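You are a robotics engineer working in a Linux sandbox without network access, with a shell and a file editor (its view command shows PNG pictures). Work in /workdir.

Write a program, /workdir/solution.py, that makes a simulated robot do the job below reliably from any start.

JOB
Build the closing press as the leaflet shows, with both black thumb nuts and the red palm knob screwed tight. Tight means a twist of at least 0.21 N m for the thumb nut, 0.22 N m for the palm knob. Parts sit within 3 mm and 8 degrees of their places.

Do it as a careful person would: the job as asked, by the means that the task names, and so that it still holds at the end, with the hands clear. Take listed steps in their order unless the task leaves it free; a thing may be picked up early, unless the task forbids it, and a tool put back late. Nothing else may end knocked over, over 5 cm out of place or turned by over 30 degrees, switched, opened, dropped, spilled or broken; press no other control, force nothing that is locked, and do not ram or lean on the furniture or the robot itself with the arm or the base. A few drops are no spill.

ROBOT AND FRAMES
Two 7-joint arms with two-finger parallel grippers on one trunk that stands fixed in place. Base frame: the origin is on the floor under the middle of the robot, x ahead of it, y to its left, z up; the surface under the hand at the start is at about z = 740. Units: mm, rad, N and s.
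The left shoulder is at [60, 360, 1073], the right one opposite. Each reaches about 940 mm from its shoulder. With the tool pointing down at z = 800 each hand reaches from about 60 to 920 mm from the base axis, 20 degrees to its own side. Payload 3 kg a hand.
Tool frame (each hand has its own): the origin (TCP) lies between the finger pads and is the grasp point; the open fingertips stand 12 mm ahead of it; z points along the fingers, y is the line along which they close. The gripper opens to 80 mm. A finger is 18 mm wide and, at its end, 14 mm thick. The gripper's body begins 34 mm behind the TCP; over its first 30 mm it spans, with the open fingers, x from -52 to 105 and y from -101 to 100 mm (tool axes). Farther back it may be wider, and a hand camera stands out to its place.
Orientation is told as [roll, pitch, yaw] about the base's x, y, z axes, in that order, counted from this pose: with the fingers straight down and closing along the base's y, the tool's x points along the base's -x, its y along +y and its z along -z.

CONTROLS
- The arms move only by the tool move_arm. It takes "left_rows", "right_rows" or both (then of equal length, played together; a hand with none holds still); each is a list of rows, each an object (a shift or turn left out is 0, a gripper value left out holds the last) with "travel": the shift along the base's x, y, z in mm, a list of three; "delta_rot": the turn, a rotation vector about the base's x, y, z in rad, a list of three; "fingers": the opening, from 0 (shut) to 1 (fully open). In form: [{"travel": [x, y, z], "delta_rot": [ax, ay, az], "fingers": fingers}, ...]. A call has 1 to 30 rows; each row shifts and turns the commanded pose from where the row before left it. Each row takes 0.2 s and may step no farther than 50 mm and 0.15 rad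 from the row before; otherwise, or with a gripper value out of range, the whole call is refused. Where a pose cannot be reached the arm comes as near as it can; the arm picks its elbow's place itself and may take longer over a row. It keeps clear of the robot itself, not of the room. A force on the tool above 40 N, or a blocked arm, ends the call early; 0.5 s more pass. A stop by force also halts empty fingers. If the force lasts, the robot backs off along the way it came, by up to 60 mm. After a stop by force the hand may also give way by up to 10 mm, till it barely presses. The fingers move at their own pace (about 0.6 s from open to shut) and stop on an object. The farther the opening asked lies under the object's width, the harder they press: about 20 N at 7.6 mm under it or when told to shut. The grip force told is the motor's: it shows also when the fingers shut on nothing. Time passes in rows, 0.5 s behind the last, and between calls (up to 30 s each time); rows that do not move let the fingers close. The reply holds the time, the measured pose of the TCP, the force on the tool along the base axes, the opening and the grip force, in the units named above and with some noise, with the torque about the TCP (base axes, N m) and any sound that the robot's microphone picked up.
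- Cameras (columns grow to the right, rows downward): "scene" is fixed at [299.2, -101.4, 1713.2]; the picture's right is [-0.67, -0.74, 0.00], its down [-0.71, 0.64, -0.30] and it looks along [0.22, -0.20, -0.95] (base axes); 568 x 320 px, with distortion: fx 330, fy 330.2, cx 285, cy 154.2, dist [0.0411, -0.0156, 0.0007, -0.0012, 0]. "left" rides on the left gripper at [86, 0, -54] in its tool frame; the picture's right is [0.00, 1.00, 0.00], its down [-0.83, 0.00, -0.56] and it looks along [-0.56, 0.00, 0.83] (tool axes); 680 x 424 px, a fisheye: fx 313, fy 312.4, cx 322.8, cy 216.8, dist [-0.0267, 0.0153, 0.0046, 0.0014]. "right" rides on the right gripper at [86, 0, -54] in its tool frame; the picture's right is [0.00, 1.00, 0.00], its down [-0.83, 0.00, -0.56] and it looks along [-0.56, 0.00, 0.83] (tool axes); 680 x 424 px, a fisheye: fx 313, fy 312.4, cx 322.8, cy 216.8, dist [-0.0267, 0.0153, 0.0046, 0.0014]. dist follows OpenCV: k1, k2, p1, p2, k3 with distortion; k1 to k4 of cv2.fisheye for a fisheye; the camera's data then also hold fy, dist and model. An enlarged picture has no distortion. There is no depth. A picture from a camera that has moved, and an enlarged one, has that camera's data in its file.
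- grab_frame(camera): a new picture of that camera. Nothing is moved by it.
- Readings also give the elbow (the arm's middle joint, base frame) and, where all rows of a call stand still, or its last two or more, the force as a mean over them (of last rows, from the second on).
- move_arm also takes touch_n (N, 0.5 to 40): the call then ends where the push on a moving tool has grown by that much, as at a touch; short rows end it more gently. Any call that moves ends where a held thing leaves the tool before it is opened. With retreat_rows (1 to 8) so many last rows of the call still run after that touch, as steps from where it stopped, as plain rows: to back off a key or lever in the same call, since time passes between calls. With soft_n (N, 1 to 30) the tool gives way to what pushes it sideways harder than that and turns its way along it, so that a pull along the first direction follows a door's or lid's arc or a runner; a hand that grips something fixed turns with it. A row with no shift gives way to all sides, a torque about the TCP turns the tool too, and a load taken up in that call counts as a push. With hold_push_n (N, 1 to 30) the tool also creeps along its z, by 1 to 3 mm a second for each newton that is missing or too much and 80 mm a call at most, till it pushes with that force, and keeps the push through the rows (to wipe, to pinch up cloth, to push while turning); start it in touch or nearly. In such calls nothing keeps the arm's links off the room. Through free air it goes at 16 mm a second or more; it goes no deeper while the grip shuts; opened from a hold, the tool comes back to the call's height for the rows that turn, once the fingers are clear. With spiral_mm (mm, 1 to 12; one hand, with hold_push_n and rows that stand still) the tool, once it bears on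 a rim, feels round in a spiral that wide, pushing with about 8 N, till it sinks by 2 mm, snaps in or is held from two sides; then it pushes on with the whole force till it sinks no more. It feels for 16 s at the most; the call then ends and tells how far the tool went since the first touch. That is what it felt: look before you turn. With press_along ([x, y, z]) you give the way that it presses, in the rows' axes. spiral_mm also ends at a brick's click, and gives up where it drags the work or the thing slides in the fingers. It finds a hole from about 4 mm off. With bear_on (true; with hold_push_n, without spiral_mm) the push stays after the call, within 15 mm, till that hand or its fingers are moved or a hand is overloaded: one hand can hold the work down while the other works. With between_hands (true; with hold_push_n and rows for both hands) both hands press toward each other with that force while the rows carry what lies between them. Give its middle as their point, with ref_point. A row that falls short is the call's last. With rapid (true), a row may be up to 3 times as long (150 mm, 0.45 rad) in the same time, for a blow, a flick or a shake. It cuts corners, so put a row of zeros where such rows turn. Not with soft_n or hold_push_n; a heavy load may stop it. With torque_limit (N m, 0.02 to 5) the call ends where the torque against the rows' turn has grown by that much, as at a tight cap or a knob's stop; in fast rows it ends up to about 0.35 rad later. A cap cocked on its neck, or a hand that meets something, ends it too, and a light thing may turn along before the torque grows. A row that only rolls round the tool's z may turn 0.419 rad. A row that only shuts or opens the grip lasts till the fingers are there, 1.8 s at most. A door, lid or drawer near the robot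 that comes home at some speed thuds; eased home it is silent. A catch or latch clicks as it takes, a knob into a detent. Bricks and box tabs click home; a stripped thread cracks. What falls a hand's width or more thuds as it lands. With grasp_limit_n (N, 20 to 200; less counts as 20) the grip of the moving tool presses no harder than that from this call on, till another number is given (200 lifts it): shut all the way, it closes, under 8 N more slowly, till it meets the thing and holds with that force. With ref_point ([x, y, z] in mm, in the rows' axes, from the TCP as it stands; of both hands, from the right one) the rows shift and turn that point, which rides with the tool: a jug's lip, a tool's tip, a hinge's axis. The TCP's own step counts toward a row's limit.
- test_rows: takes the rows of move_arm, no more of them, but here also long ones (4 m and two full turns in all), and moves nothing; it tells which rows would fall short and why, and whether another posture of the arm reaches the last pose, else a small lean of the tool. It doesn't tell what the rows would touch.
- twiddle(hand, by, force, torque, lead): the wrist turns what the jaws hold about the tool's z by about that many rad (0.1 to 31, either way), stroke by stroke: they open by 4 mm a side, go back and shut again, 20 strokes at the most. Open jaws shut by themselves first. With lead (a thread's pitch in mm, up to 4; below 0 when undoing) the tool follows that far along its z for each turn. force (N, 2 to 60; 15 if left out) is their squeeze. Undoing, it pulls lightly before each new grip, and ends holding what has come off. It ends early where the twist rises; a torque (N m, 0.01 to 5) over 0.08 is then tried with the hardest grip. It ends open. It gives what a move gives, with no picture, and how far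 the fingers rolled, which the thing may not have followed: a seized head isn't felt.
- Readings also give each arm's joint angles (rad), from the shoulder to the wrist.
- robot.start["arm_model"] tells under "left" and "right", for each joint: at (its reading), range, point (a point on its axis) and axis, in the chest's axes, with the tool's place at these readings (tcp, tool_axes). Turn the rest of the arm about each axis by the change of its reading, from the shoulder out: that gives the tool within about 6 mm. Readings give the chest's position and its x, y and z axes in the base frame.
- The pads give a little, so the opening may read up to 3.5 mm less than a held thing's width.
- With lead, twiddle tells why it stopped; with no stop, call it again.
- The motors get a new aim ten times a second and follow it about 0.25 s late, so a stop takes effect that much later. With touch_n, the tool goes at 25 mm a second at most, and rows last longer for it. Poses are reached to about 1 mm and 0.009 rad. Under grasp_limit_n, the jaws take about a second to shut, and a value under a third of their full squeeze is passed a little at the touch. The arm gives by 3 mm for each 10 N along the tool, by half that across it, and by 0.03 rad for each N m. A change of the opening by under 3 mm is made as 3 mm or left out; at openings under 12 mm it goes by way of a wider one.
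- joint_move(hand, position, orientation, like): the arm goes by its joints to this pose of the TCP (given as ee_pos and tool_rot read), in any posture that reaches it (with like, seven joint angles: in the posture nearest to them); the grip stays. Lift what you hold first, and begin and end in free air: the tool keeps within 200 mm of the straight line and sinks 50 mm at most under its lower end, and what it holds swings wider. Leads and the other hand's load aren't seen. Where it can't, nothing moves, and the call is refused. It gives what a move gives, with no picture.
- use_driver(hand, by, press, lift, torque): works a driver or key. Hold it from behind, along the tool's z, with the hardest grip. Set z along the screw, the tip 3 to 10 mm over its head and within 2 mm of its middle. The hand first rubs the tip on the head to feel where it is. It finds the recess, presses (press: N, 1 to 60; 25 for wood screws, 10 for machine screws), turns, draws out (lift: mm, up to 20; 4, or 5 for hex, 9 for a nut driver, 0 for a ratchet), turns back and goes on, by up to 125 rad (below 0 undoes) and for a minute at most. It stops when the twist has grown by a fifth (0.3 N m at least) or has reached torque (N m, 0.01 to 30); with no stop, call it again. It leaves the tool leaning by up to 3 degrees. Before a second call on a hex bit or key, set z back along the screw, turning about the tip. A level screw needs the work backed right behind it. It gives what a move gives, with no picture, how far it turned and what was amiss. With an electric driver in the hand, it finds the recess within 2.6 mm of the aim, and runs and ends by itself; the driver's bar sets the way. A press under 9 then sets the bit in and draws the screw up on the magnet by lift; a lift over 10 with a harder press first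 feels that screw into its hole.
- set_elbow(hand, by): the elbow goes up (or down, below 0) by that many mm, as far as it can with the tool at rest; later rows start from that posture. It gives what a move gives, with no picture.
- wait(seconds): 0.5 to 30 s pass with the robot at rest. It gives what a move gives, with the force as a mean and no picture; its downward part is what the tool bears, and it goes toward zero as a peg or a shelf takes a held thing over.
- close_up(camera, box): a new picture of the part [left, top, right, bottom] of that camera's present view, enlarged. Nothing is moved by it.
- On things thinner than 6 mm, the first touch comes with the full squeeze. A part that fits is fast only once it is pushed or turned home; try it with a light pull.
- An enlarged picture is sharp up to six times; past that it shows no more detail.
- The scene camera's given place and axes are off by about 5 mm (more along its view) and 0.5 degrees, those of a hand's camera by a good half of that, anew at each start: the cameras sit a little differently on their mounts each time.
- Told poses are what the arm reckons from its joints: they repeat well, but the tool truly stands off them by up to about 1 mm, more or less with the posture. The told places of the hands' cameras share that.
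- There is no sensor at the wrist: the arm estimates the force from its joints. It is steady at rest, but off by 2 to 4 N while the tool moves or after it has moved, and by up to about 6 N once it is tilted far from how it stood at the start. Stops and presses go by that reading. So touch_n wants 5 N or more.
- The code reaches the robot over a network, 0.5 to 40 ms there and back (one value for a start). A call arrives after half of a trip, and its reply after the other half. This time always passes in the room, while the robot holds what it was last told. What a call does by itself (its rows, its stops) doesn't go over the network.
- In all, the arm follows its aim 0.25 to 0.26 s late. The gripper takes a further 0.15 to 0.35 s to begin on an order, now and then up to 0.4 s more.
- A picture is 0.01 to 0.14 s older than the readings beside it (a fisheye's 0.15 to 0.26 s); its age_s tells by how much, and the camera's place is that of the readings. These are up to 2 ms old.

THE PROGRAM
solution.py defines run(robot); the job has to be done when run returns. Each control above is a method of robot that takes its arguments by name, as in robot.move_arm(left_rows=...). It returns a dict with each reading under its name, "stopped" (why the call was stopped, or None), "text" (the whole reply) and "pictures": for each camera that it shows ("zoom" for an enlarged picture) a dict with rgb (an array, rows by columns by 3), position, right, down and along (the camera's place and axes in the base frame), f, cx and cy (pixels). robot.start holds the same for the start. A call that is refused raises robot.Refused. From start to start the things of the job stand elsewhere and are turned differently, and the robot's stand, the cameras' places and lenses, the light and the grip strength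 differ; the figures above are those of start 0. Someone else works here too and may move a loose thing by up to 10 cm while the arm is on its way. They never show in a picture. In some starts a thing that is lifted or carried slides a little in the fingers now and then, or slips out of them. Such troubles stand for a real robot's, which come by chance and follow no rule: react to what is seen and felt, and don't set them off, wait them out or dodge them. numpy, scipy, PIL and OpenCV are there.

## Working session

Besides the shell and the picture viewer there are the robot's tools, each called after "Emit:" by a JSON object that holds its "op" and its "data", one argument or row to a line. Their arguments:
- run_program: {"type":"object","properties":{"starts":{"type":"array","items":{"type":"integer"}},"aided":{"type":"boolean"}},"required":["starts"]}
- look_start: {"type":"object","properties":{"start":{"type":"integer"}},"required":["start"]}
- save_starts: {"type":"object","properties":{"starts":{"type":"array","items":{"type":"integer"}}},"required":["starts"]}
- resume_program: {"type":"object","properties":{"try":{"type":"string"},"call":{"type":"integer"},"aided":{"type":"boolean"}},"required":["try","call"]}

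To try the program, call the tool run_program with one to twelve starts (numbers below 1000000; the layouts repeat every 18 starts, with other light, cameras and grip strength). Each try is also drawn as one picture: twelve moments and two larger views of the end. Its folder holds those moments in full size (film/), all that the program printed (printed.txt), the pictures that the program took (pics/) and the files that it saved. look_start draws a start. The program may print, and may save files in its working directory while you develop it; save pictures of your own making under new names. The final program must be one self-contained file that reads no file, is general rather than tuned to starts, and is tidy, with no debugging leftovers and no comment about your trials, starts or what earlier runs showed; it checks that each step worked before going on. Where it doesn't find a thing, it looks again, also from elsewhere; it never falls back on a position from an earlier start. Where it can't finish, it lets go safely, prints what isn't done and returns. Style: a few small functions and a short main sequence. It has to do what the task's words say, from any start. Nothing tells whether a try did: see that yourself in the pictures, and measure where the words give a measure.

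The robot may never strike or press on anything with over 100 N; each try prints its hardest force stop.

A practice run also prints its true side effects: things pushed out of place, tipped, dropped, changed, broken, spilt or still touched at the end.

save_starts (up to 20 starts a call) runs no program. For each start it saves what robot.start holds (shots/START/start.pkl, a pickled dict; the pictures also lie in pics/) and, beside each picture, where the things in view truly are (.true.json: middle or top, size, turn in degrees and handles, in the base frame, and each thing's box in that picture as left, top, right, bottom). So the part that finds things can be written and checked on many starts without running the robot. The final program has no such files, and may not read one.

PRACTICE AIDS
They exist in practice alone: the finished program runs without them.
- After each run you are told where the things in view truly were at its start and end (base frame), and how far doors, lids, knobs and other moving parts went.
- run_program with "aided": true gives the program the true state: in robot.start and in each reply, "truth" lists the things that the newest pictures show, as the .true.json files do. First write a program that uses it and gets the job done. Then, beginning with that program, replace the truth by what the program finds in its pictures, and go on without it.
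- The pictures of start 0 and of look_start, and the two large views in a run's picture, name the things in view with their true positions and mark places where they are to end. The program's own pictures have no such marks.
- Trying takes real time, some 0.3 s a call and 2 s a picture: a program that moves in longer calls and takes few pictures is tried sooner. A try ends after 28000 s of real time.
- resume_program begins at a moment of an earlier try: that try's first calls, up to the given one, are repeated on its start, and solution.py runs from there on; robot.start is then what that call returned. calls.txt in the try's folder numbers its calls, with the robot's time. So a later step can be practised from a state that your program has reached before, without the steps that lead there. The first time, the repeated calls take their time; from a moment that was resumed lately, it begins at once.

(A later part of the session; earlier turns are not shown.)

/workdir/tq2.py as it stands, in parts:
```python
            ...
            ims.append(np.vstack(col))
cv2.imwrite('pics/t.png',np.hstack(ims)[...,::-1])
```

Emit:
{"op": "run_program", "data": {
  "starts": [150,151,152,153,154,155,156,157,158,159,160,161]
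}}

```text
start 150: the program ran to its end; ended at 1363 s after 572 calls; force stops 0; side effects: none; picture: runs/020_start150/film.png
truly, at the start (base frame, mm): press base middle [495.0, -290.0, 796.0], turned -90.0 degrees; die block middle [367.0, -232.0, 748.0], turned 40.0 degrees; ram plate middle [620.0, -344.0, 762.0], turned -86.0 degrees; keeper bar middle [360.0, -383.0, 745.0], turned -7.0 degrees; lock nest middle [500.0, -66.0, 753.0], turned 111.0 degrees; locating pin middle [546.0, -42.0, 759.0], turned 155.0 degrees; punch middle [574.0, -163.0, 762.0], turned -138.0 degrees; stop collar middle [670.0, -54.0, 754.0], turned -33.0 degrees; return spring middle [470.0, -530.0, 758.0], turned 69.0 degrees; lock nest middle [558.0, -106.0, 753.0], turned 131.0 degrees; locating pin middle [486.0, -154.0, 759.0], turned 48.0 degrees; punch middle [325.0, -151.0, 762.0], turned -85.0 degrees; stop collar middle [641.0, -152.0, 754.0], turned 169.0 degrees; return spring middle [517.0, -549.0, 758.0], turned 163.0 degrees; thumb nut middle [515.0, -434.0, 748.0], turned 120.0 degrees; thumb nut middle [528.0, -497.0, 748.0], turned 136.0 degrees
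truly, at the end (base frame, mm): press base middle [494.0, -290.0, 796.0], turned -90.0 degrees; die block middle [494.0, -290.0, 768.0], turned 90.0 degrees; ram plate middle [494.0, -291.0, 846.0], turned -91.0 degrees; keeper bar middle [494.0, -290.0, 851.0], turned 89.0 degrees; lock nest middle [493.0, -308.0, 773.0], turned 90.0 degrees; locating pin middle [494.0, -335.0, 769.0], turned 172.0 degrees; punch middle [494.0, -272.0, 824.0], turned -129.0 degrees; stop collar middle [493.0, -370.0, 774.0], turned -42.0 degrees; return spring middle [494.0, -210.0, 806.0], turned 26.0 degrees; lock nest middle [493.0, -271.0, 773.0], turned -90.0 degrees; locating pin middle [494.0, -244.0, 769.0], turned -99.0 degrees; punch middle [494.0, -308.0, 824.0], turned -51.0 degrees; stop collar middle [494.0, -210.0, 774.0], turned -166.0 degrees; return spring middle [494.0, -369.0, 806.0], turned -170.0 degrees; thumb nut middle [494.0, -210.0, 844.0], turned 134.0 degrees; thumb nut middle [494.0, -370.0, 844.0], turned 92.0 degrees
Looking again: the return spring is not in the fingers.
Looking again: the return spring is no longer where it was.
Looking again: the arm was stopped: stopped in row 4 (right hand): the held thing left the tool; the commanded pose is now the measured one.
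The thumb nut is tightened to 0.45 N m.
The thumb nut is tightened to 0.45 N m.
The palm knob is tightened to 0.45 N m.
The press is built.

start 151: the program ran to its end; ended at 1115 s after 438 calls; force stops 0; side effects: none; picture: runs/020_start151/film.png
truly, at the start (base frame, mm): press base middle [695.0, -332.0, 796.0], turned -90.0 degrees; die block middle [547.0, -249.0, 748.0], turned 146.0 degrees; ram plate middle [811.0, -368.0, 762.0], turned 105.0 degrees; keeper bar middle [731.0, -514.0, 745.0], turned 28.0 degrees; lock nest middle [839.0, -184.0, 753.0], turned -82.0 degrees; locating pin middle [710.0, -121.0, 759.0], turned 177.0 degrees; punch middle [704.0, -152.0, 762.0], turned -13.0 degrees; stop collar middle [506.0, -116.0, 754.0], turned 89.0 degrees; return spring middle [627.0, -600.0, 758.0], turned -50.0 degrees; lock nest middle [788.0, -166.0, 753.0], turned -161.0 degrees; locating pin middle [535.0, -458.0, 759.0], turned -113.0 degrees; punch middle [595.0, -458.0, 762.0], turned -150.0 degrees; stop collar middle [745.0, -60.0, 754.0], turned -93.0 degrees; return spring middle [605.0, -323.0, 758.0], turned -96.0 degrees; thumb nut middle [778.0, -227.0, 748.0], turned -68.0 degrees; thumb nut middle [591.0, -533.0, 748.0], turned 169.0 degrees
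truly, at the end (base frame, mm): press base middle [695.0, -332.0, 796.0], turned -89.0 degrees; die block middle [695.0, -331.0, 768.0], turned -89.0 degrees; ram plate middle [695.0, -332.0, 846.0], turned 90.0 degrees; keeper bar middle [696.0, -332.0, 851.0], turned -90.0 degrees; lock nest middle [695.0, -313.0, 773.0], turned 92.0 degrees; locating pin middle [696.0, -377.0, 769.0], turned -170.0 degrees; punch middle [695.0, -313.0, 824.0], turned 21.0 degrees; stop collar middle [696.0, -412.0, 774.0], turned 112.0 degrees; return spring middle [696.0, -412.0, 806.0], turned -50.0 degrees; lock nest middle [695.0, -350.0, 773.0], turned -89.0 degrees; locating pin middle [695.0, -287.0, 769.0], turned 143.0 degrees; punch middle [695.0, -350.0, 824.0], turned -116.0 degrees; stop collar middle [695.0, -252.0, 774.0], turned -145.0 degrees; return spring middle [695.0, -252.0, 806.0], turned -88.0 degrees; thumb nut middle [694.0, -252.0, 844.0], turned 128.0 degrees; thumb nut middle [696.0, -412.0, 844.0], turned 142.0 degrees
The thumb nut is tightened to 0.45 N m.
The thumb nut is tightened to 0.45 N m.
The palm knob is tightened to 0.45 N m.
The press is built.

start 152: the program ran to its end; ended at 1235 s after 655 calls; force stops 0; side effects: none; picture: runs/020_start152/film.png
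truly, at the start (base frame, mm): press base middle [643.0, -343.0, 796.0], turned -83.0 degrees; die block middle [506.0, -274.0, 748.0], turned -113.0 degrees; ram plate middle [744.0, -361.0, 762.0], turned -92.0 degrees; keeper bar middle [544.0, -497.0, 745.0], turned 106.0 degrees; lock nest middle [705.0, -153.0, 753.0], turned 54.0 degrees; locating pin middle [733.0, -58.0, 759.0], turned -143.0 degrees; punch middle [629.0, -93.0, 762.0], turned -117.0 degrees; stop collar middle [465.0, -179.0, 754.0], turned 32.0 degrees; return spring middle [746.0, -612.0, 758.0], turned 74.0 degrees; lock nest middle [680.0, -205.0, 753.0], turned -180.0 degrees; locating pin middle [516.0, -53.0, 759.0], turned -90.0 degrees; punch middle [470.0, -94.0, 762.0], turned -109.0 degrees; stop collar middle [780.0, -213.0, 754.0], turned -43.0 degrees; return spring middle [799.0, -565.0, 758.0], turned 141.0 degrees; thumb nut middle [750.0, -508.0, 748.0], turned 127.0 degrees; thumb nut middle [499.0, -582.0, 748.0], turned -143.0 degrees
truly, at the end (base frame, mm): press base middle [643.0, -343.0, 796.0], turned -84.0 degrees; die block middle [643.0, -342.0, 768.0], turned -83.0 degrees; ram plate middle [643.0, -344.0, 846.0], turned -84.0 degrees; keeper bar middle [502.0, -379.0, 745.0], turned -174.0 degrees; lock nest middle [646.0, -360.0, 773.0], turned 97.0 degrees; locating pin middle [638.0, -298.0, 769.0], turned 63.0 degrees; punch middle [629.0, -93.0, 762.0], turned -117.0 degrees; stop collar middle [634.0, -263.0, 774.0], turned -132.0 degrees; return spring middle [652.0, -422.0, 806.0], turned 75.0 degrees; lock nest middle [642.0, -324.0, 773.0], turned 97.0 degrees; locating pin middle [648.0, -387.0, 769.0], turned -57.0 degrees; punch middle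 [470.0, -94.0, 762.0], turned -109.0 degrees; stop collar middle [652.0, -423.0, 774.0], turned -25.0 degrees; return spring middle [634.0, -263.0, 806.0], turned 141.0 degrees; thumb nut middle [652.0, -422.0, 844.0], turned 131.0 degrees; thumb nut middle [519.0, -386.0, 758.0], turned -111.0 degrees
The thumb nut is tightened to 0.45 N m.
Looking again: the arm was stopped: stopped in row 4 (right hand): the held thing left the tool; the commanded pose is now the measured one.
Looking again: the thumb nut is no longer where it was.
Looking again: the fingers did not get round the thumb nut.
Looking again: the fingers did not get round the thumb nut.
Looking again: the thumb nut cannot be reached.
Looking again: the fingers did not get round the thumb nut.
Looking again: the thumb nut is no longer where it was.
Looking again: the fingers did not get round the thumb nut.
Stopped: the thumb nut could not be built in. Not done: thumb nut, punch, punch, keeper bar, palm knob.

start 153: the program ran to its end; ended at 1096 s after 442 calls; force stops 2, the hardest at 40 N; side effects: none; picture: runs/020_start153/film.png
truly, at the start (base frame, mm): press base middle [539.0, -426.0, 796.0], turned -94.0 degrees; die block middle [421.0, -412.0, 748.0], turned 106.0 degrees; ram plate middle [680.0, -506.0, 762.0], turned -85.0 degrees; keeper bar middle [487.0, -611.0, 745.0], turned -18.0 degrees; lock nest middle [709.0, -247.0, 753.0], turned -19.0 degrees; locating pin middle [532.0, -275.0, 759.0], turned -65.0 degrees; punch middle [404.0, -313.0, 762.0], turned 35.0 degrees; stop collar middle [597.0, -271.0, 754.0], turned -137.0 degrees; return spring middle [366.0, -627.0, 758.0], turned 54.0 degrees; lock nest middle [494.0, -682.0, 753.0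], turned 94.0 degrees; locating pin middle [533.0, -184.0, 759.0], turned 146.0 degrees; punch middle [598.0, -603.0, 762.0], turned -8.0 degrees; stop collar middle [614.0, -168.0, 754.0], turned -37.0 degrees; return spring middle [507.0, -749.0, 758.0], turned 93.0 degrees; thumb nut middle [403.0, -695.0, 748.0], turned -115.0 degrees; thumb nut middle [601.0, -694.0, 748.0], turned 101.0 degrees
truly, at the end (base frame, mm): press base middle [539.0, -426.0, 796.0], turned -94.0 degrees; die block middle [538.0, -425.0, 768.0], turned -94.0 degrees; ram plate middle [539.0, -426.0, 846.0], turned -95.0 degrees; keeper bar middle [538.0, -425.0, 851.0], turned -95.0 degrees; lock nest middle [539.0, -407.0, 773.0], turned -94.0 degrees; locating pin middle [535.0, -470.0, 769.0], turned -41.0 degrees; punch middle [540.0, -408.0, 824.0], turned 87.0 degrees; stop collar middle [533.0, -505.0, 774.0], turned -120.0 degrees; return spring middle [545.0, -345.0, 806.0], turned 86.0 degrees; lock nest middle [537.0, -443.0, 773.0], turned 86.0 degrees; locating pin middle [541.0, -381.0, 769.0], turned 16.0 degrees; punch middle [538.0, -444.0, 824.0], turned 1.0 degrees; stop collar middle [544.0, -347.0, 774.0], turned -60.0 degrees; return spring middle [533.0, -505.0, 806.0], turned 92.0 degrees; thumb nut middle [545.0, -346.0, 844.0], turned -167.0 degrees; thumb nut middle [533.0, -506.0, 844.0], turned 80.0 degrees
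The thumb nut is tightened to 0.45 N m.
The thumb nut is tightened to 0.45 N m.
The palm knob is tightened to 0.45 N m.
The press is built.

start 154: the program ran to its end; ended at 1166 s after 459 calls; force stops 2, the hardest at 40 N; side effects: none; picture: runs/020_start154/film.png
truly, at the start (base frame, mm): press base middle [471.0, -328.0, 796.0], turned -87.0 degrees; die block middle [315.0, -284.0, 748.0], turned 30.0 degrees; ram plate middle [570.0, -390.0, 762.0], turned -87.0 degrees; keeper bar middle [347.0, -621.0, 745.0], turned 124.0 degrees; lock nest middle [265.0, -193.0, 753.0], turned -63.0 degrees; locating pin middle [337.0, -381.0, 759.0], turned -11.0 degrees; punch middle [428.0, -128.0, 762.0], turned -60.0 degrees; stop collar middle [537.0, -117.0, 754.0], turned 34.0 degrees; return spring middle [483.0, -160.0, 758.0], turned -47.0 degrees; lock nest middle [296.0, -494.0, 753.0], turned 176.0 degrees; locating pin middle [600.0, -226.0, 759.0], turned 61.0 degrees; punch middle [285.0, -455.0, 762.0], turned 25.0 degrees; stop collar middle [587.0, -61.0, 754.0], turned 74.0 degrees; return spring middle [382.0, -402.0, 758.0], turned 2.0 degrees; thumb nut middle [522.0, -613.0, 748.0], turned -69.0 degrees; thumb nut middle [441.0, -488.0, 748.0], turned 74.0 degrees
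truly, at the end (base frame, mm): press base middle [470.0, -328.0, 796.0], turned -87.0 degrees; die block middle [471.0, -327.0, 768.0], turned 93.0 degrees; ram plate middle [470.0, -328.0, 846.0], turned -88.0 degrees; keeper bar middle [470.0, -328.0, 851.0], turned 92.0 degrees; lock nest middle [471.0, -346.0, 773.0], turned -87.0 degrees; locating pin middle [469.0, -283.0, 769.0], turned -55.0 degrees; punch middle [471.0, -346.0, 824.0], turned -25.0 degrees; stop collar middle [474.0, -409.0, 774.0], turned 34.0 degrees; return spring middle [467.0, -248.0, 806.0], turned -47.0 degrees; lock nest middle [470.0, -309.0, 773.0], turned 93.0 degrees; locating pin middle [473.0, -372.0, 769.0], turned 96.0 degrees; stop collar middle [466.0, -249.0, 774.0], turned 31.0 degrees; return spring middle [475.0, -408.0, 806.0], turned 2.0 degrees; thumb nut middle [474.0, -408.0, 844.0], turned -86.0 degrees; thumb nut middle [466.0, -248.0, 844.0], turned 49.0 degrees; palm knob middle [470.0, -328.0, 874.0], turned 9.0 degrees
The thumb nut is tightened to 0.45 N m.
The thumb nut is tightened to 0.45 N m.
The palm knob is tightened to 0.45 N m.
The press is built.

start 155: the program ran to its end; ended at 1123 s after 445 calls; force stops 0; side effects: none; picture: runs/020_start155/film.png
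truly, at the start (base frame, mm): press base middle [524.0, -319.0, 796.0], turned 82.0 degrees; die block middle [402.0, -283.0, 748.0], turned 83.0 degrees; ram plate middle [686.0, -310.0, 762.0], turned -99.0 degrees; keeper bar middle [427.0, -484.0, 745.0], turned -32.0 degrees; lock nest middle [461.0, -66.0, 753.0], turned 25.0 degrees; locating pin middle [651.0, -77.0, 759.0], turned -11.0 degrees; punch middle [610.0, -249.0, 762.0], turned 135.0 degrees; stop collar middle [666.0, -154.0, 754.0], turned 23.0 degrees; return spring middle [415.0, -610.0, 758.0], turned -151.0 degrees; lock nest middle [593.0, -171.0, 753.0], turned -122.0 degrees; locating pin middle [346.0, -441.0, 759.0], turned 0.0 degrees; punch middle [367.0, -197.0, 762.0], turned -104.0 degrees; stop collar middle [550.0, -496.0, 754.0], turned 56.0 degrees; return spring middle [646.0, -536.0, 758.0], turned 65.0 degrees; thumb nut middle [668.0, -600.0, 748.0], turned -171.0 degrees; thumb nut middle [691.0, -447.0, 748.0], turned 15.0 degrees
truly, at the end (base frame, mm): press base middle [522.0, -319.0, 796.0], turned 82.0 degrees; die block middle [522.0, -319.0, 768.0], turned -99.0 degrees; ram plate middle [522.0, -319.0, 846.0], turned -98.0 degrees; keeper bar middle [521.0, -319.0, 851.0], turned -98.0 degrees; lock nest middle [524.0, -302.0, 773.0], turned -98.0 degrees; locating pin middle [515.0, -363.0, 769.0], turned -13.0 degrees; punch middle [525.0, -301.0, 824.0], turned 23.0 degrees; stop collar middle [533.0, -239.0, 774.0], turned 21.0 degrees; return spring middle [511.0, -398.0, 806.0], turned -151.0 degrees; lock nest middle [519.0, -337.0, 773.0], turned -99.0 degrees; locating pin middle [529.0, -275.0, 769.0], turned -59.0 degrees; punch middle [519.0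, -336.0, 824.0], turned -77.0 degrees; stop collar middle [510.0, -398.0, 774.0], turned 56.0 degrees; return spring middle [533.0, -239.0, 806.0], turned 65.0 degrees; thumb nut middle [511.0, -398.0, 844.0], turned 163.0 degrees; thumb nut middle [533.0, -240.0, 844.0], turned 5.0 degrees
The thumb nut is tightened to 0.45 N m.
The thumb nut is tightened to 0.45 N m.
The palm knob is tightened to 0.45 N m.
The press is built.

start 156: the program ran to its end; ended at 1304 s after 535 calls; force stops 0; side effects: none; picture: runs/020_start156/film.png
truly, at the start (base frame, mm): press base middle [595.0, -390.0, 796.0], turned -90.0 degrees; die block middle [406.0, -185.0, 748.0], turned 87.0 degrees; ram plate middle [723.0, -516.0, 762.0], turned -120.0 degrees; keeper bar middle [484.0, -500.0, 745.0], turned -78.0 degrees; lock nest middle [774.0, -190.0, 753.0], turned 23.0 degrees; locating pin middle [658.0, -218.0, 759.0], turned 65.0 degrees; punch middle [592.0, -241.0, 762.0], turned -125.0 degrees; stop collar middle [657.0, -109.0, 754.0], turned 14.0 degrees; return spring middle [833.0, -665.0, 758.0], turned 139.0 degrees; lock nest middle [674.0, -170.0, 753.0], turned 49.0 degrees; locating pin middle [716.0, -165.0, 759.0], turned -59.0 degrees; punch middle [505.0, -380.0, 762.0], turned -100.0 degrees; stop collar middle [739.0, -281.0, 754.0], turned 174.0 degrees; return spring middle [614.0, -586.0, 758.0], turned -7.0 degrees; thumb nut middle [673.0, -348.0, 748.0], turned -12.0 degrees; thumb nut middle [750.0, -366.0, 748.0], turned 108.0 degrees
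truly, at the end (base frame, mm): press base middle [594.0, -390.0, 796.0], turned -90.0 degrees; die block middle [594.0, -390.0, 768.0], turned 90.0 degrees; ram plate middle [594.0, -390.0, 846.0], turned -91.0 degrees; keeper bar middle [594.0, -390.0, 851.0], turned -91.0 degrees; lock nest middle [595.0, -372.0, 773.0], turned -90.0 degrees; locating pin middle [594.0, -434.0, 769.0], turned 107.0 degrees; punch middle [594.0, -372.0, 824.0], turned -103.0 degrees; stop collar middle [594.0, -310.0, 774.0], turned 26.0 degrees; return spring middle [594.0, -310.0, 806.0], turned -134.0 degrees; lock nest middle [594.0, -407.0, 773.0], turned 90.0 degrees; locating pin middle [594.0, -345.0, 769.0], turned 180.0 degrees; punch middle [594.0, -408.0, 824.0], turned -32.0 degrees; stop collar middle [594.0, -469.0, 774.0], turned -154.0 degrees; return spring middle [594.0, -469.0, 806.0], turned -8.0 degrees; thumb nut middle [594.0, -310.0, 844.0], turned -141.0 degrees; thumb nut middle [593.0, -470.0, 844.0], turned 81.0 degrees
Looking again: the stop collar is no longer where it was.
Looking again: the ram plate is not in the fingers.
The thumb nut is tightened to 0.45 N m.
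The thumb nut is tightened to 0.45 N m.
The palm knob is tightened to 0.45 N m.
The press is built.

start 157: the program ran to its end; ended at 1082 s after 442 calls; force stops 0; side effects: none; picture: runs/020_start157/film.png
truly, at the start (base frame, mm): press base middle [683.0, -419.0, 796.0], turned -90.0 degrees; die block middle [547.0, -347.0, 748.0], turned -111.0 degrees; ram plate middle [780.0, -373.0, 762.0], turned -90.0 degrees; keeper bar middle [561.0, -505.0, 745.0], turned 3.0 degrees; lock nest middle [723.0, -244.0, 753.0], turned -12.0 degrees; locating pin middle [659.0, -276.0, 759.0], turned -158.0 degrees; punch middle [683.0, -242.0, 762.0], turned 140.0 degrees; stop collar middle [468.0, -240.0, 754.0], turned 31.0 degrees; return spring middle [433.0, -490.0, 758.0], turned -70.0 degrees; lock nest middle [672.0, -199.0, 753.0], turned 88.0 degrees; locating pin middle [557.0, -433.0, 759.0], turned 4.0 degrees; punch middle [460.0, -296.0, 762.0], turned 27.0 degrees; stop collar middle [571.0, -104.0, 754.0], turned 23.0 degrees; return spring middle [733.0, -634.0, 758.0], turned -80.0 degrees; thumb nut middle [817.0, -631.0, 748.0], turned 28.0 degrees; thumb nut middle [491.0, -584.0, 748.0], turned -59.0 degrees
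truly, at the end (base frame, mm): press base middle [682.0, -419.0, 796.0], turned -90.0 degrees; die block middle [682.0, -419.0, 768.0], turned -90.0 degrees; ram plate middle [683.0, -418.0, 846.0], turned -90.0 degrees; keeper bar middle [682.0, -418.0, 851.0], turned 89.0 degrees; lock nest middle [682.0, -401.0, 773.0], turned -90.0 degrees; locating pin middle [682.0, -374.0, 769.0], turned 66.0 degrees; punch middle [683.0, -436.0, 824.0], turned 175.0 degrees; stop collar middle [681.0, -498.0, 774.0], turned 32.0 degrees; return spring middle [683.0, -338.0, 806.0], turned -70.0 degrees; lock nest middle [681.0, -437.0, 773.0], turned 90.0 degrees; locating pin middle [681.0, -464.0, 769.0], turned 19.0 degrees; punch middle [683.0, -400.0, 824.0], turned 62.0 degrees; stop collar middle [683.0, -338.0, 774.0], turned -3.0 degrees; return spring middle [682.0, -498.0, 806.0], turned -81.0 degrees; thumb nut middle [683.0, -339.0, 844.0], turned 75.0 degrees; thumb nut middle [682.0, -499.0, 844.0], turned -85.0 degrees
The thumb nut is tightened to 0.45 N m.
The thumb nut is tightened to 0.45 N m.
The palm knob is tightened to 0.45 N m.
The press is built.

start 158: the program ran to its end; ended at 1195 s after 483 calls; force stops 0; side effects: none; picture: runs/020_start158/film.png
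truly, at the start (base frame, mm): press base middle [544.0, -341.0, 796.0], turned -88.0 degrees; die block middle [381.0, -369.0, 748.0], turned -89.0 degrees; ram plate middle [656.0, -208.0, 762.0], turned -81.0 degrees; keeper bar middle [496.0, -554.0, 745.0], turned -66.0 degrees; lock nest middle [388.0, -267.0, 753.0], turned 179.0 degrees; locating pin middle [536.0, -140.0, 759.0], turned -32.0 degrees; punch middle [594.0, -127.0, 762.0], turned -39.0 degrees; stop collar middle [582.0, -514.0, 754.0], turned -46.0 degrees; return spring middle [702.0, -446.0, 758.0], turned 16.0 degrees; lock nest middle [430.0, -416.0, 753.0], turned 172.0 degrees; locating pin middle [521.0, -490.0, 759.0], turned -57.0 degrees; punch middle [430.0, -233.0, 762.0], turned 50.0 degrees; stop collar middle [369.0, -23.0, 754.0], turned 12.0 degrees; return spring middle [425.0, -532.0, 758.0], turned -170.0 degrees; thumb nut middle [654.0, -357.0, 748.0], turned -35.0 degrees; thumb nut middle [751.0, -602.0, 748.0], turned -4.0 degrees
truly, at the end (base frame, mm): press base middle [544.0, -341.0, 796.0], turned -89.0 degrees; die block middle [544.0, -341.0, 768.0], turned 91.0 degrees; ram plate middle [544.0, -342.0, 846.0], turned -89.0 degrees; keeper bar middle [545.0, -342.0, 851.0], turned -89.0 degrees; lock nest middle [544.0, -322.0, 773.0], turned 92.0 degrees; locating pin middle [546.0, -386.0, 769.0], turned -9.0 degrees; punch middle [545.0, -359.0, 824.0], turned -5.0 degrees; stop collar middle [546.0, -421.0, 774.0], turned -47.0 degrees; return spring middle [547.0, -421.0, 806.0], turned 24.0 degrees; lock nest middle [545.0, -359.0, 773.0], turned -89.0 degrees; locating pin middle [543.0, -296.0, 769.0], turned 172.0 degrees; punch middle [544.0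, -324.0, 824.0], turned 93.0 degrees; stop collar middle [542.0, -261.0, 774.0], turned 38.0 degrees; return spring middle [543.0, -261.0, 806.0], turned -154.0 degrees; thumb nut middle [542.0, -261.0, 844.0], turned -154.0 degrees; thumb nut middle [546.0, -421.0, 844.0], turned -29.0 degrees
Looking again: the lock nest is no longer where it was.
The thumb nut is tightened to 0.45 N m.
The thumb nut is tightened to 0.45 N m.
The palm knob is tightened to 0.45 N m.
The press is built.

start 159: the program ran to its end; ended at 3505 s after 710 calls; force stops 0; side effects: none; picture: runs/020_start159/film.png
truly, at the start (base frame, mm): press base middle [595.0, -340.0, 796.0], turned -90.0 degrees; die block middle [463.0, -338.0, 748.0], turned -3.0 degrees; ram plate middle [696.0, -371.0, 762.0], turned -78.0 degrees; keeper bar middle [514.0, -494.0, 745.0], turned 34.0 degrees; lock nest middle [548.0, -73.0, 753.0], turned 158.0 degrees; locating pin middle [646.0, -167.0, 759.0], turned -91.0 degrees; punch middle [511.0, -279.0, 762.0], turned 129.0 degrees; stop collar middle [636.0, -127.0, 754.0], turned 72.0 degrees; return spring middle [796.0, -342.0, 758.0], turned 65.0 degrees; lock nest middle [461.0, -227.0, 753.0], turned 129.0 degrees; locating pin middle [578.0, -196.0, 759.0], turned -46.0 degrees; punch middle [417.0, -236.0, 762.0], turned 100.0 degrees; stop collar middle [691.0, -108.0, 754.0], turned 24.0 degrees; return spring middle [503.0, -618.0, 758.0], turned -14.0 degrees; thumb nut middle [586.0, -511.0, 748.0], turned 113.0 degrees; thumb nut middle [731.0, -563.0, 748.0], turned -25.0 degrees
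truly, at the end (base frame, mm): press base middle [595.0, -340.0, 796.0], turned -90.0 degrees; die block middle [595.0, -340.0, 768.0], turned 90.0 degrees; ram plate middle [594.0, -340.0, 846.0], turned -90.0 degrees; keeper bar middle [514.0, -494.0, 745.0], turned 34.0 degrees; lock nest middle [595.0, -359.0, 773.0], turned -90.0 degrees; locating pin middle [595.0, -295.0, 769.0], turned 105.0 degrees; punch middle [511.0, -279.0, 762.0], turned 129.0 degrees; stop collar middle [594.0, -420.0, 774.0], turned 72.0 degrees; return spring middle [594.0, -261.0, 806.0], turned 100.0 degrees; lock nest middle [595.0, -323.0, 773.0], turned -89.0 degrees; locating pin middle [595.0, -385.0, 769.0], turned -26.0 degrees; punch middle [417.0, -236.0, 762.0], turned 100.0 degrees; stop collar middle [594.0, -261.0, 774.0], turned 13.0 degrees; return spring middle [595.0, -420.0, 806.0], turned -30.0 degrees; thumb nut middle [595.0, -260.0, 844.0], turned -69.0 degrees; thumb nut middle [594.0, -420.0, 844.0], turned -41.0 degrees
Looking again: the lock nest is not in the fingers.
The thumb nut is tightened to 0.45 N m.
Looking again: the thumb nut is not in the fingers.
Looking again: the thumb nut did not get snug.
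Looking again: the thumb nut did not get snug.
Looking again: the thumb nut did not get snug.
Looking again: the thumb nut did not get snug.
Looking again: the thumb nut did not get snug.
Looking again: the thumb nut did not get snug.
Looking again: the thumb nut did not get snug.
Stopped: the thumb nut could not be built in. Not done: thumb nut, punch, punch, keeper bar, palm knob.

start 160: the program ran to its end; ended at 1175 s after 456 calls; force stops 0; side effects: none; picture: runs/020_start160/film.png
truly, at the start (base frame, mm): press base middle [515.0, -310.0, 796.0], turned -92.0 degrees; die block middle [347.0, -256.0, 748.0], turned -73.0 degrees; ram plate middle [615.0, -291.0, 762.0], turned -88.0 degrees; keeper bar middle [411.0, -381.0, 745.0], turned -157.0 degrees; lock nest middle [319.0, -106.0, 753.0], turned -173.0 degrees; locating pin middle [589.0, -133.0, 759.0], turned -86.0 degrees; punch middle [579.0, -94.0, 762.0], turned -84.0 degrees; stop collar middle [421.0, -230.0, 754.0], turned 53.0 degrees; return spring middle [415.0, -275.0, 758.0], turned -74.0 degrees; lock nest middle [523.0, -154.0, 753.0], turned 69.0 degrees; locating pin middle [636.0, -33.0, 759.0], turned 81.0 degrees; punch middle [432.0, -173.0, 762.0], turned -72.0 degrees; stop collar middle [364.0, -2.0, 754.0], turned -84.0 degrees; return spring middle [433.0, -453.0, 758.0], turned 32.0 degrees; thumb nut middle [609.0, -472.0, 748.0], turned -81.0 degrees; thumb nut middle [428.0, -558.0, 748.0], turned 42.0 degrees
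truly, at the end (base frame, mm): press base middle [515.0, -310.0, 796.0], turned -92.0 degrees; die block middle [515.0, -310.0, 768.0], turned 88.0 degrees; ram plate middle [515.0, -309.0, 846.0], turned -92.0 degrees; keeper bar middle [515.0, -308.0, 851.0], turned -92.0 degrees; lock nest middle [514.0, -329.0, 773.0], turned -92.0 degrees; locating pin middle [513.0, -355.0, 769.0], turned -86.0 degrees; punch middle [515.0, -326.0, 824.0], turned -49.0 degrees; stop collar middle [512.0, -390.0, 774.0], turned 61.0 degrees; return spring middle [518.0, -229.0, 806.0], turned -58.0 degrees; lock nest middle [516.0, -293.0, 773.0], turned -92.0 degrees; locating pin middle [516.0, -266.0, 769.0], turned -74.0 degrees; punch middle [516.0, -291.0, 824.0], turned -3.0 degrees; stop collar middle [517.0, -230.0, 774.0], turned -101.0 degrees; return spring middle [513.0, -389.0, 806.0], turned 32.0 degrees; thumb nut middle [518.0, -230.0, 844.0], turned -83.0 degrees; thumb nut middle [513.0, -390.0, 844.0], turned 20.0 degrees
The thumb nut is tightened to 0.45 N m.
The thumb nut is tightened to 0.45 N m.
The palm knob is tightened to 0.45 N m.
The press is built.

start 161: the program ran to its end; ended at 1142 s after 439 calls; force stops 0; side effects: none; picture: runs/020_start161/film.png
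truly, at the start (base frame, mm): press base middle [496.0, -312.0, 796.0], turned -88.0 degrees; die block middle [375.0, -360.0, 748.0], turned 81.0 degrees; ram plate middle [623.0, -287.0, 762.0], turned -90.0 degrees; keeper bar middle [649.0, -433.0, 745.0], turned -33.0 degrees; lock nest middle [319.0, -112.0, 753.0], turned 40.0 degrees; locating pin middle [518.0, -64.0, 759.0], turned 115.0 degrees; punch middle [313.0, -24.0, 762.0], turned 140.0 degrees; stop collar middle [668.0, -131.0, 754.0], turned -4.0 degrees; return spring middle [430.0, -456.0, 758.0], turned -147.0 degrees; lock nest middle [641.0, -78.0, 753.0], turned 126.0 degrees; locating pin middle [316.0, -178.0, 759.0], turned -179.0 degrees; punch middle [543.0, -125.0, 762.0], turned 172.0 degrees; stop collar middle [470.0, -165.0, 754.0], turned -131.0 degrees; return spring middle [333.0, -520.0, 758.0], turned 123.0 degrees; thumb nut middle [556.0, -478.0, 748.0], turned 23.0 degrees; thumb nut middle [507.0, -558.0, 748.0], turned -70.0 degrees
truly, at the end (base frame, mm): press base middle [495.0, -312.0, 796.0], turned -89.0 degrees; die block middle [495.0, -312.0, 768.0], turned -89.0 degrees; ram plate middle [495.0, -313.0, 846.0], turned -89.0 degrees; keeper bar middle [495.0, -312.0, 851.0], turned 91.0 degrees; lock nest middle [496.0, -329.0, 773.0], turned 91.0 degrees; locating pin middle [496.0, -357.0, 769.0], turned 140.0 degrees; punch middle [495.0, -295.0, 824.0], turned -100.0 degrees; stop collar middle [496.0, -392.0, 774.0], turned 13.0 degrees; return spring middle [498.0, -392.0, 806.0], turned -147.0 degrees; lock nest middle [495.0, -294.0, 773.0], turned 92.0 degrees; locating pin middle [494.0, -267.0, 769.0], turned 86.0 degrees; punch middle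 [495.0, -330.0, 824.0], turned -145.0 degrees; stop collar middle [493.0, -233.0, 774.0], turned -139.0 degrees; return spring middle [494.0, -232.0, 806.0], turned 150.0 degrees; thumb nut middle [497.0, -392.0, 844.0], turned -78.0 degrees; thumb nut middle [493.0, -232.0, 844.0], turned -51.0 degrees
The thumb nut is tightened to 0.45 N m.
The thumb nut is tightened to 0.45 N m.
The palm knob is tightened to 0.45 N m.
The press is built.
```

```bash
cd /workdir; grep -n twiddle runs/020_start159/calls.txt | head -14 | tr '\n' ';'; echo; awk '$1>=345 && $1<=440' runs/020_start159/calls.txt | tr '\n' ';'
```

```text
332:332 581.0 s twiddle;333:333 644.4 s twiddle;334:334 670.9 s twiddle;413:413 860.1 s twiddle;414:414 920.8 s twiddle;415:415 981.1 s twiddle;416:416 1041.5 s twiddle;417:417 1101.7 s twiddle;461:461 1242.2 s twiddle;462:462 1304.6 s twiddle;463:463 1368.0 s twiddle;464:464 1431.3 s twiddle;465:465 1494.9 s twiddle;509:509 1635.3 s twiddle;
345 690.0 s move_arm;346 690.1 s close_up;347 691.6 s move_arm;348 691.7 s close_up;349 692.7 s test_rows;350 694.4 s move_arm;351 694.5 s close_up;352 696.2 s move_arm;353 696.2 s close_up;354 697.5 s move_arm;355 700.0 s move_arm;356 701.2 s move_arm;357 702.4 s move_arm;358 703.6 s move_arm;359 705.5 s move_arm;360 707.8 s move_arm;361 708.8 s joint_move;362 712.8 s move_arm;363 712.8 s grab_frame;364 714.9 s move_arm;365 714.9 s grab_frame;366 717.1 s move_arm;367 717.1 s grab_frame;368 718.5 s move_arm;369 718.5 s grab_frame;370 720.9 s move_arm;371 720.9 s grab_frame;372 722.5 s move_arm;373 722.5 s grab_frame;374 724.6 s move_arm;375 724.7 s grab_frame;376 726.6 s move_arm;377 726.7 s grab_frame;378 728.6 s move_arm;379 728.6 s grab_frame;380 731.0 s move_arm;381 731.0 s grab_frame;382 732.4 s move_arm;383 732.4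 s grab_frame;384 734.8 s move_arm;385 734.8 s grab_frame;386 736.4 s move_arm;387 736.4 s grab_frame;388 738.6 s move_arm;389 738.6 s grab_frame;390 740.4 s move_arm;391 740.4 s grab_frame;392 742.0 s move_arm;393 742.0 s grab_frame;394 763.5 s test_rows;395 767.5 s move_arm;396 767.5 s close_up;397 769.2 s move_arm;398 769.3 s close_up;399 770.5 s move_arm;400 773.0 s move_arm;401 774.0 s move_arm;402 776.5 s move_arm;403 778.9 s move_arm;404 778.9 s close_up;405 780.5 s move_arm;406 780.5 s close_up;407 782.3 s move_arm;408 784.8 s move_arm;409 790.8 s move_arm;410 792.3 s move_arm;411 793.3 s move_arm;412 796.0 s move_arm;413 860.1 s twiddle;414 920.8 s twiddle;415 981.1 s twiddle;416 1041.5 s twiddle;417 1101.7 s twiddle;418 1103.2 s move_arm;419 1105.1 s move_arm;420 1105.8 s move_arm;421 1106.6 s move_arm;422 1111.3 s joint_move;423 1114.6 s move_arm;424 1114.6 s grab_frame;425 1116.6 s move_arm;426 1116.6 s grab_frame;427 1118.8 s move_arm;428 1118.8 s grab_frame;429 1120.2 s move_arm;430 1120.2 s grab_frame;431 1122.6 s move_arm;432 1122.6 s grab_frame;433 1124.2 s move_arm;434 1124.2 s grab_frame;435 1126.3 s move_arm;436 1126.4 s grab_frame;437 1128.3 s move_arm;438 1128.4 s grab_frame;439 1130.3 s move_arm;440 1130.3 s grab_frame;
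```

View /workdir/runs/020_start159/film.png

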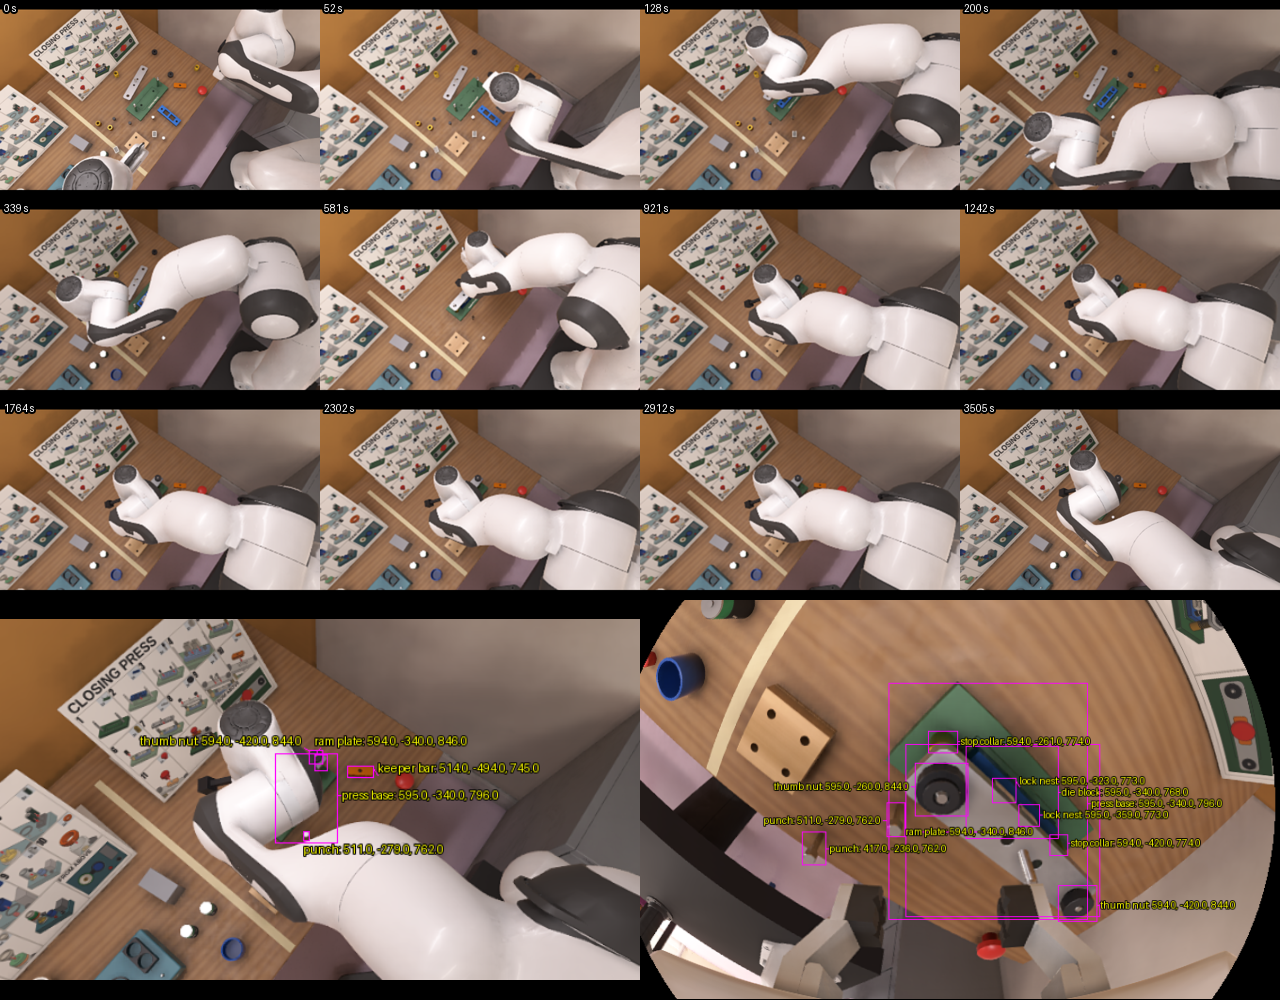

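```bash
cd /workdir && cat > zp.py <<'E'
import sys,glob,cv2,numpy as np
# zp.py run_dir from to [size] : zoom pictures with index in range
d=sys.argv[1]; a,b=map(int,sys.argv[2:4]); S=int(sys.argv[4]) if len(sys.argv)>4 else 260
F=[f for f in sorted(glob.glob(f'runs/{d}/pics/*_zoom.png'),key=lambda f:int(f.split('/')[-1].split('_')[0])) if a<=int(f.split('/')[-1].split('_')[0])<=b]
ims=[]
for f in F:
    im=cv2.resize(cv2.imread(f),(S,S),interpolation=cv2.INTER_AREA); cv2.putText(im,f.split('/')[-1][:-9],(3,15),0,0.5,(0,255,255),1); ims.append(im)
n=min(len(ims),1560//S)
while len(ims)%n: ims.append(0*ims[0])
cv2.imwrite(sys.argv[5] if len(sys.argv)>5 else 'pics/t.png',np.vstack([np.hstack(ims[i:i+n]) for i in range(0,len(ims),n)]))
print(len(F))
E
python zp.py 020_start159 400 480 260; grep -n twiddle runs/020_start152/calls.txt | tr '\n' ';'; python zp.py 020_start152 345 1000 220 pics/t2.png
```

```text
4
308:308 543.0 s twiddle;309:309 606.8 s twiddle;310:310 632.5 s twiddle;29
```

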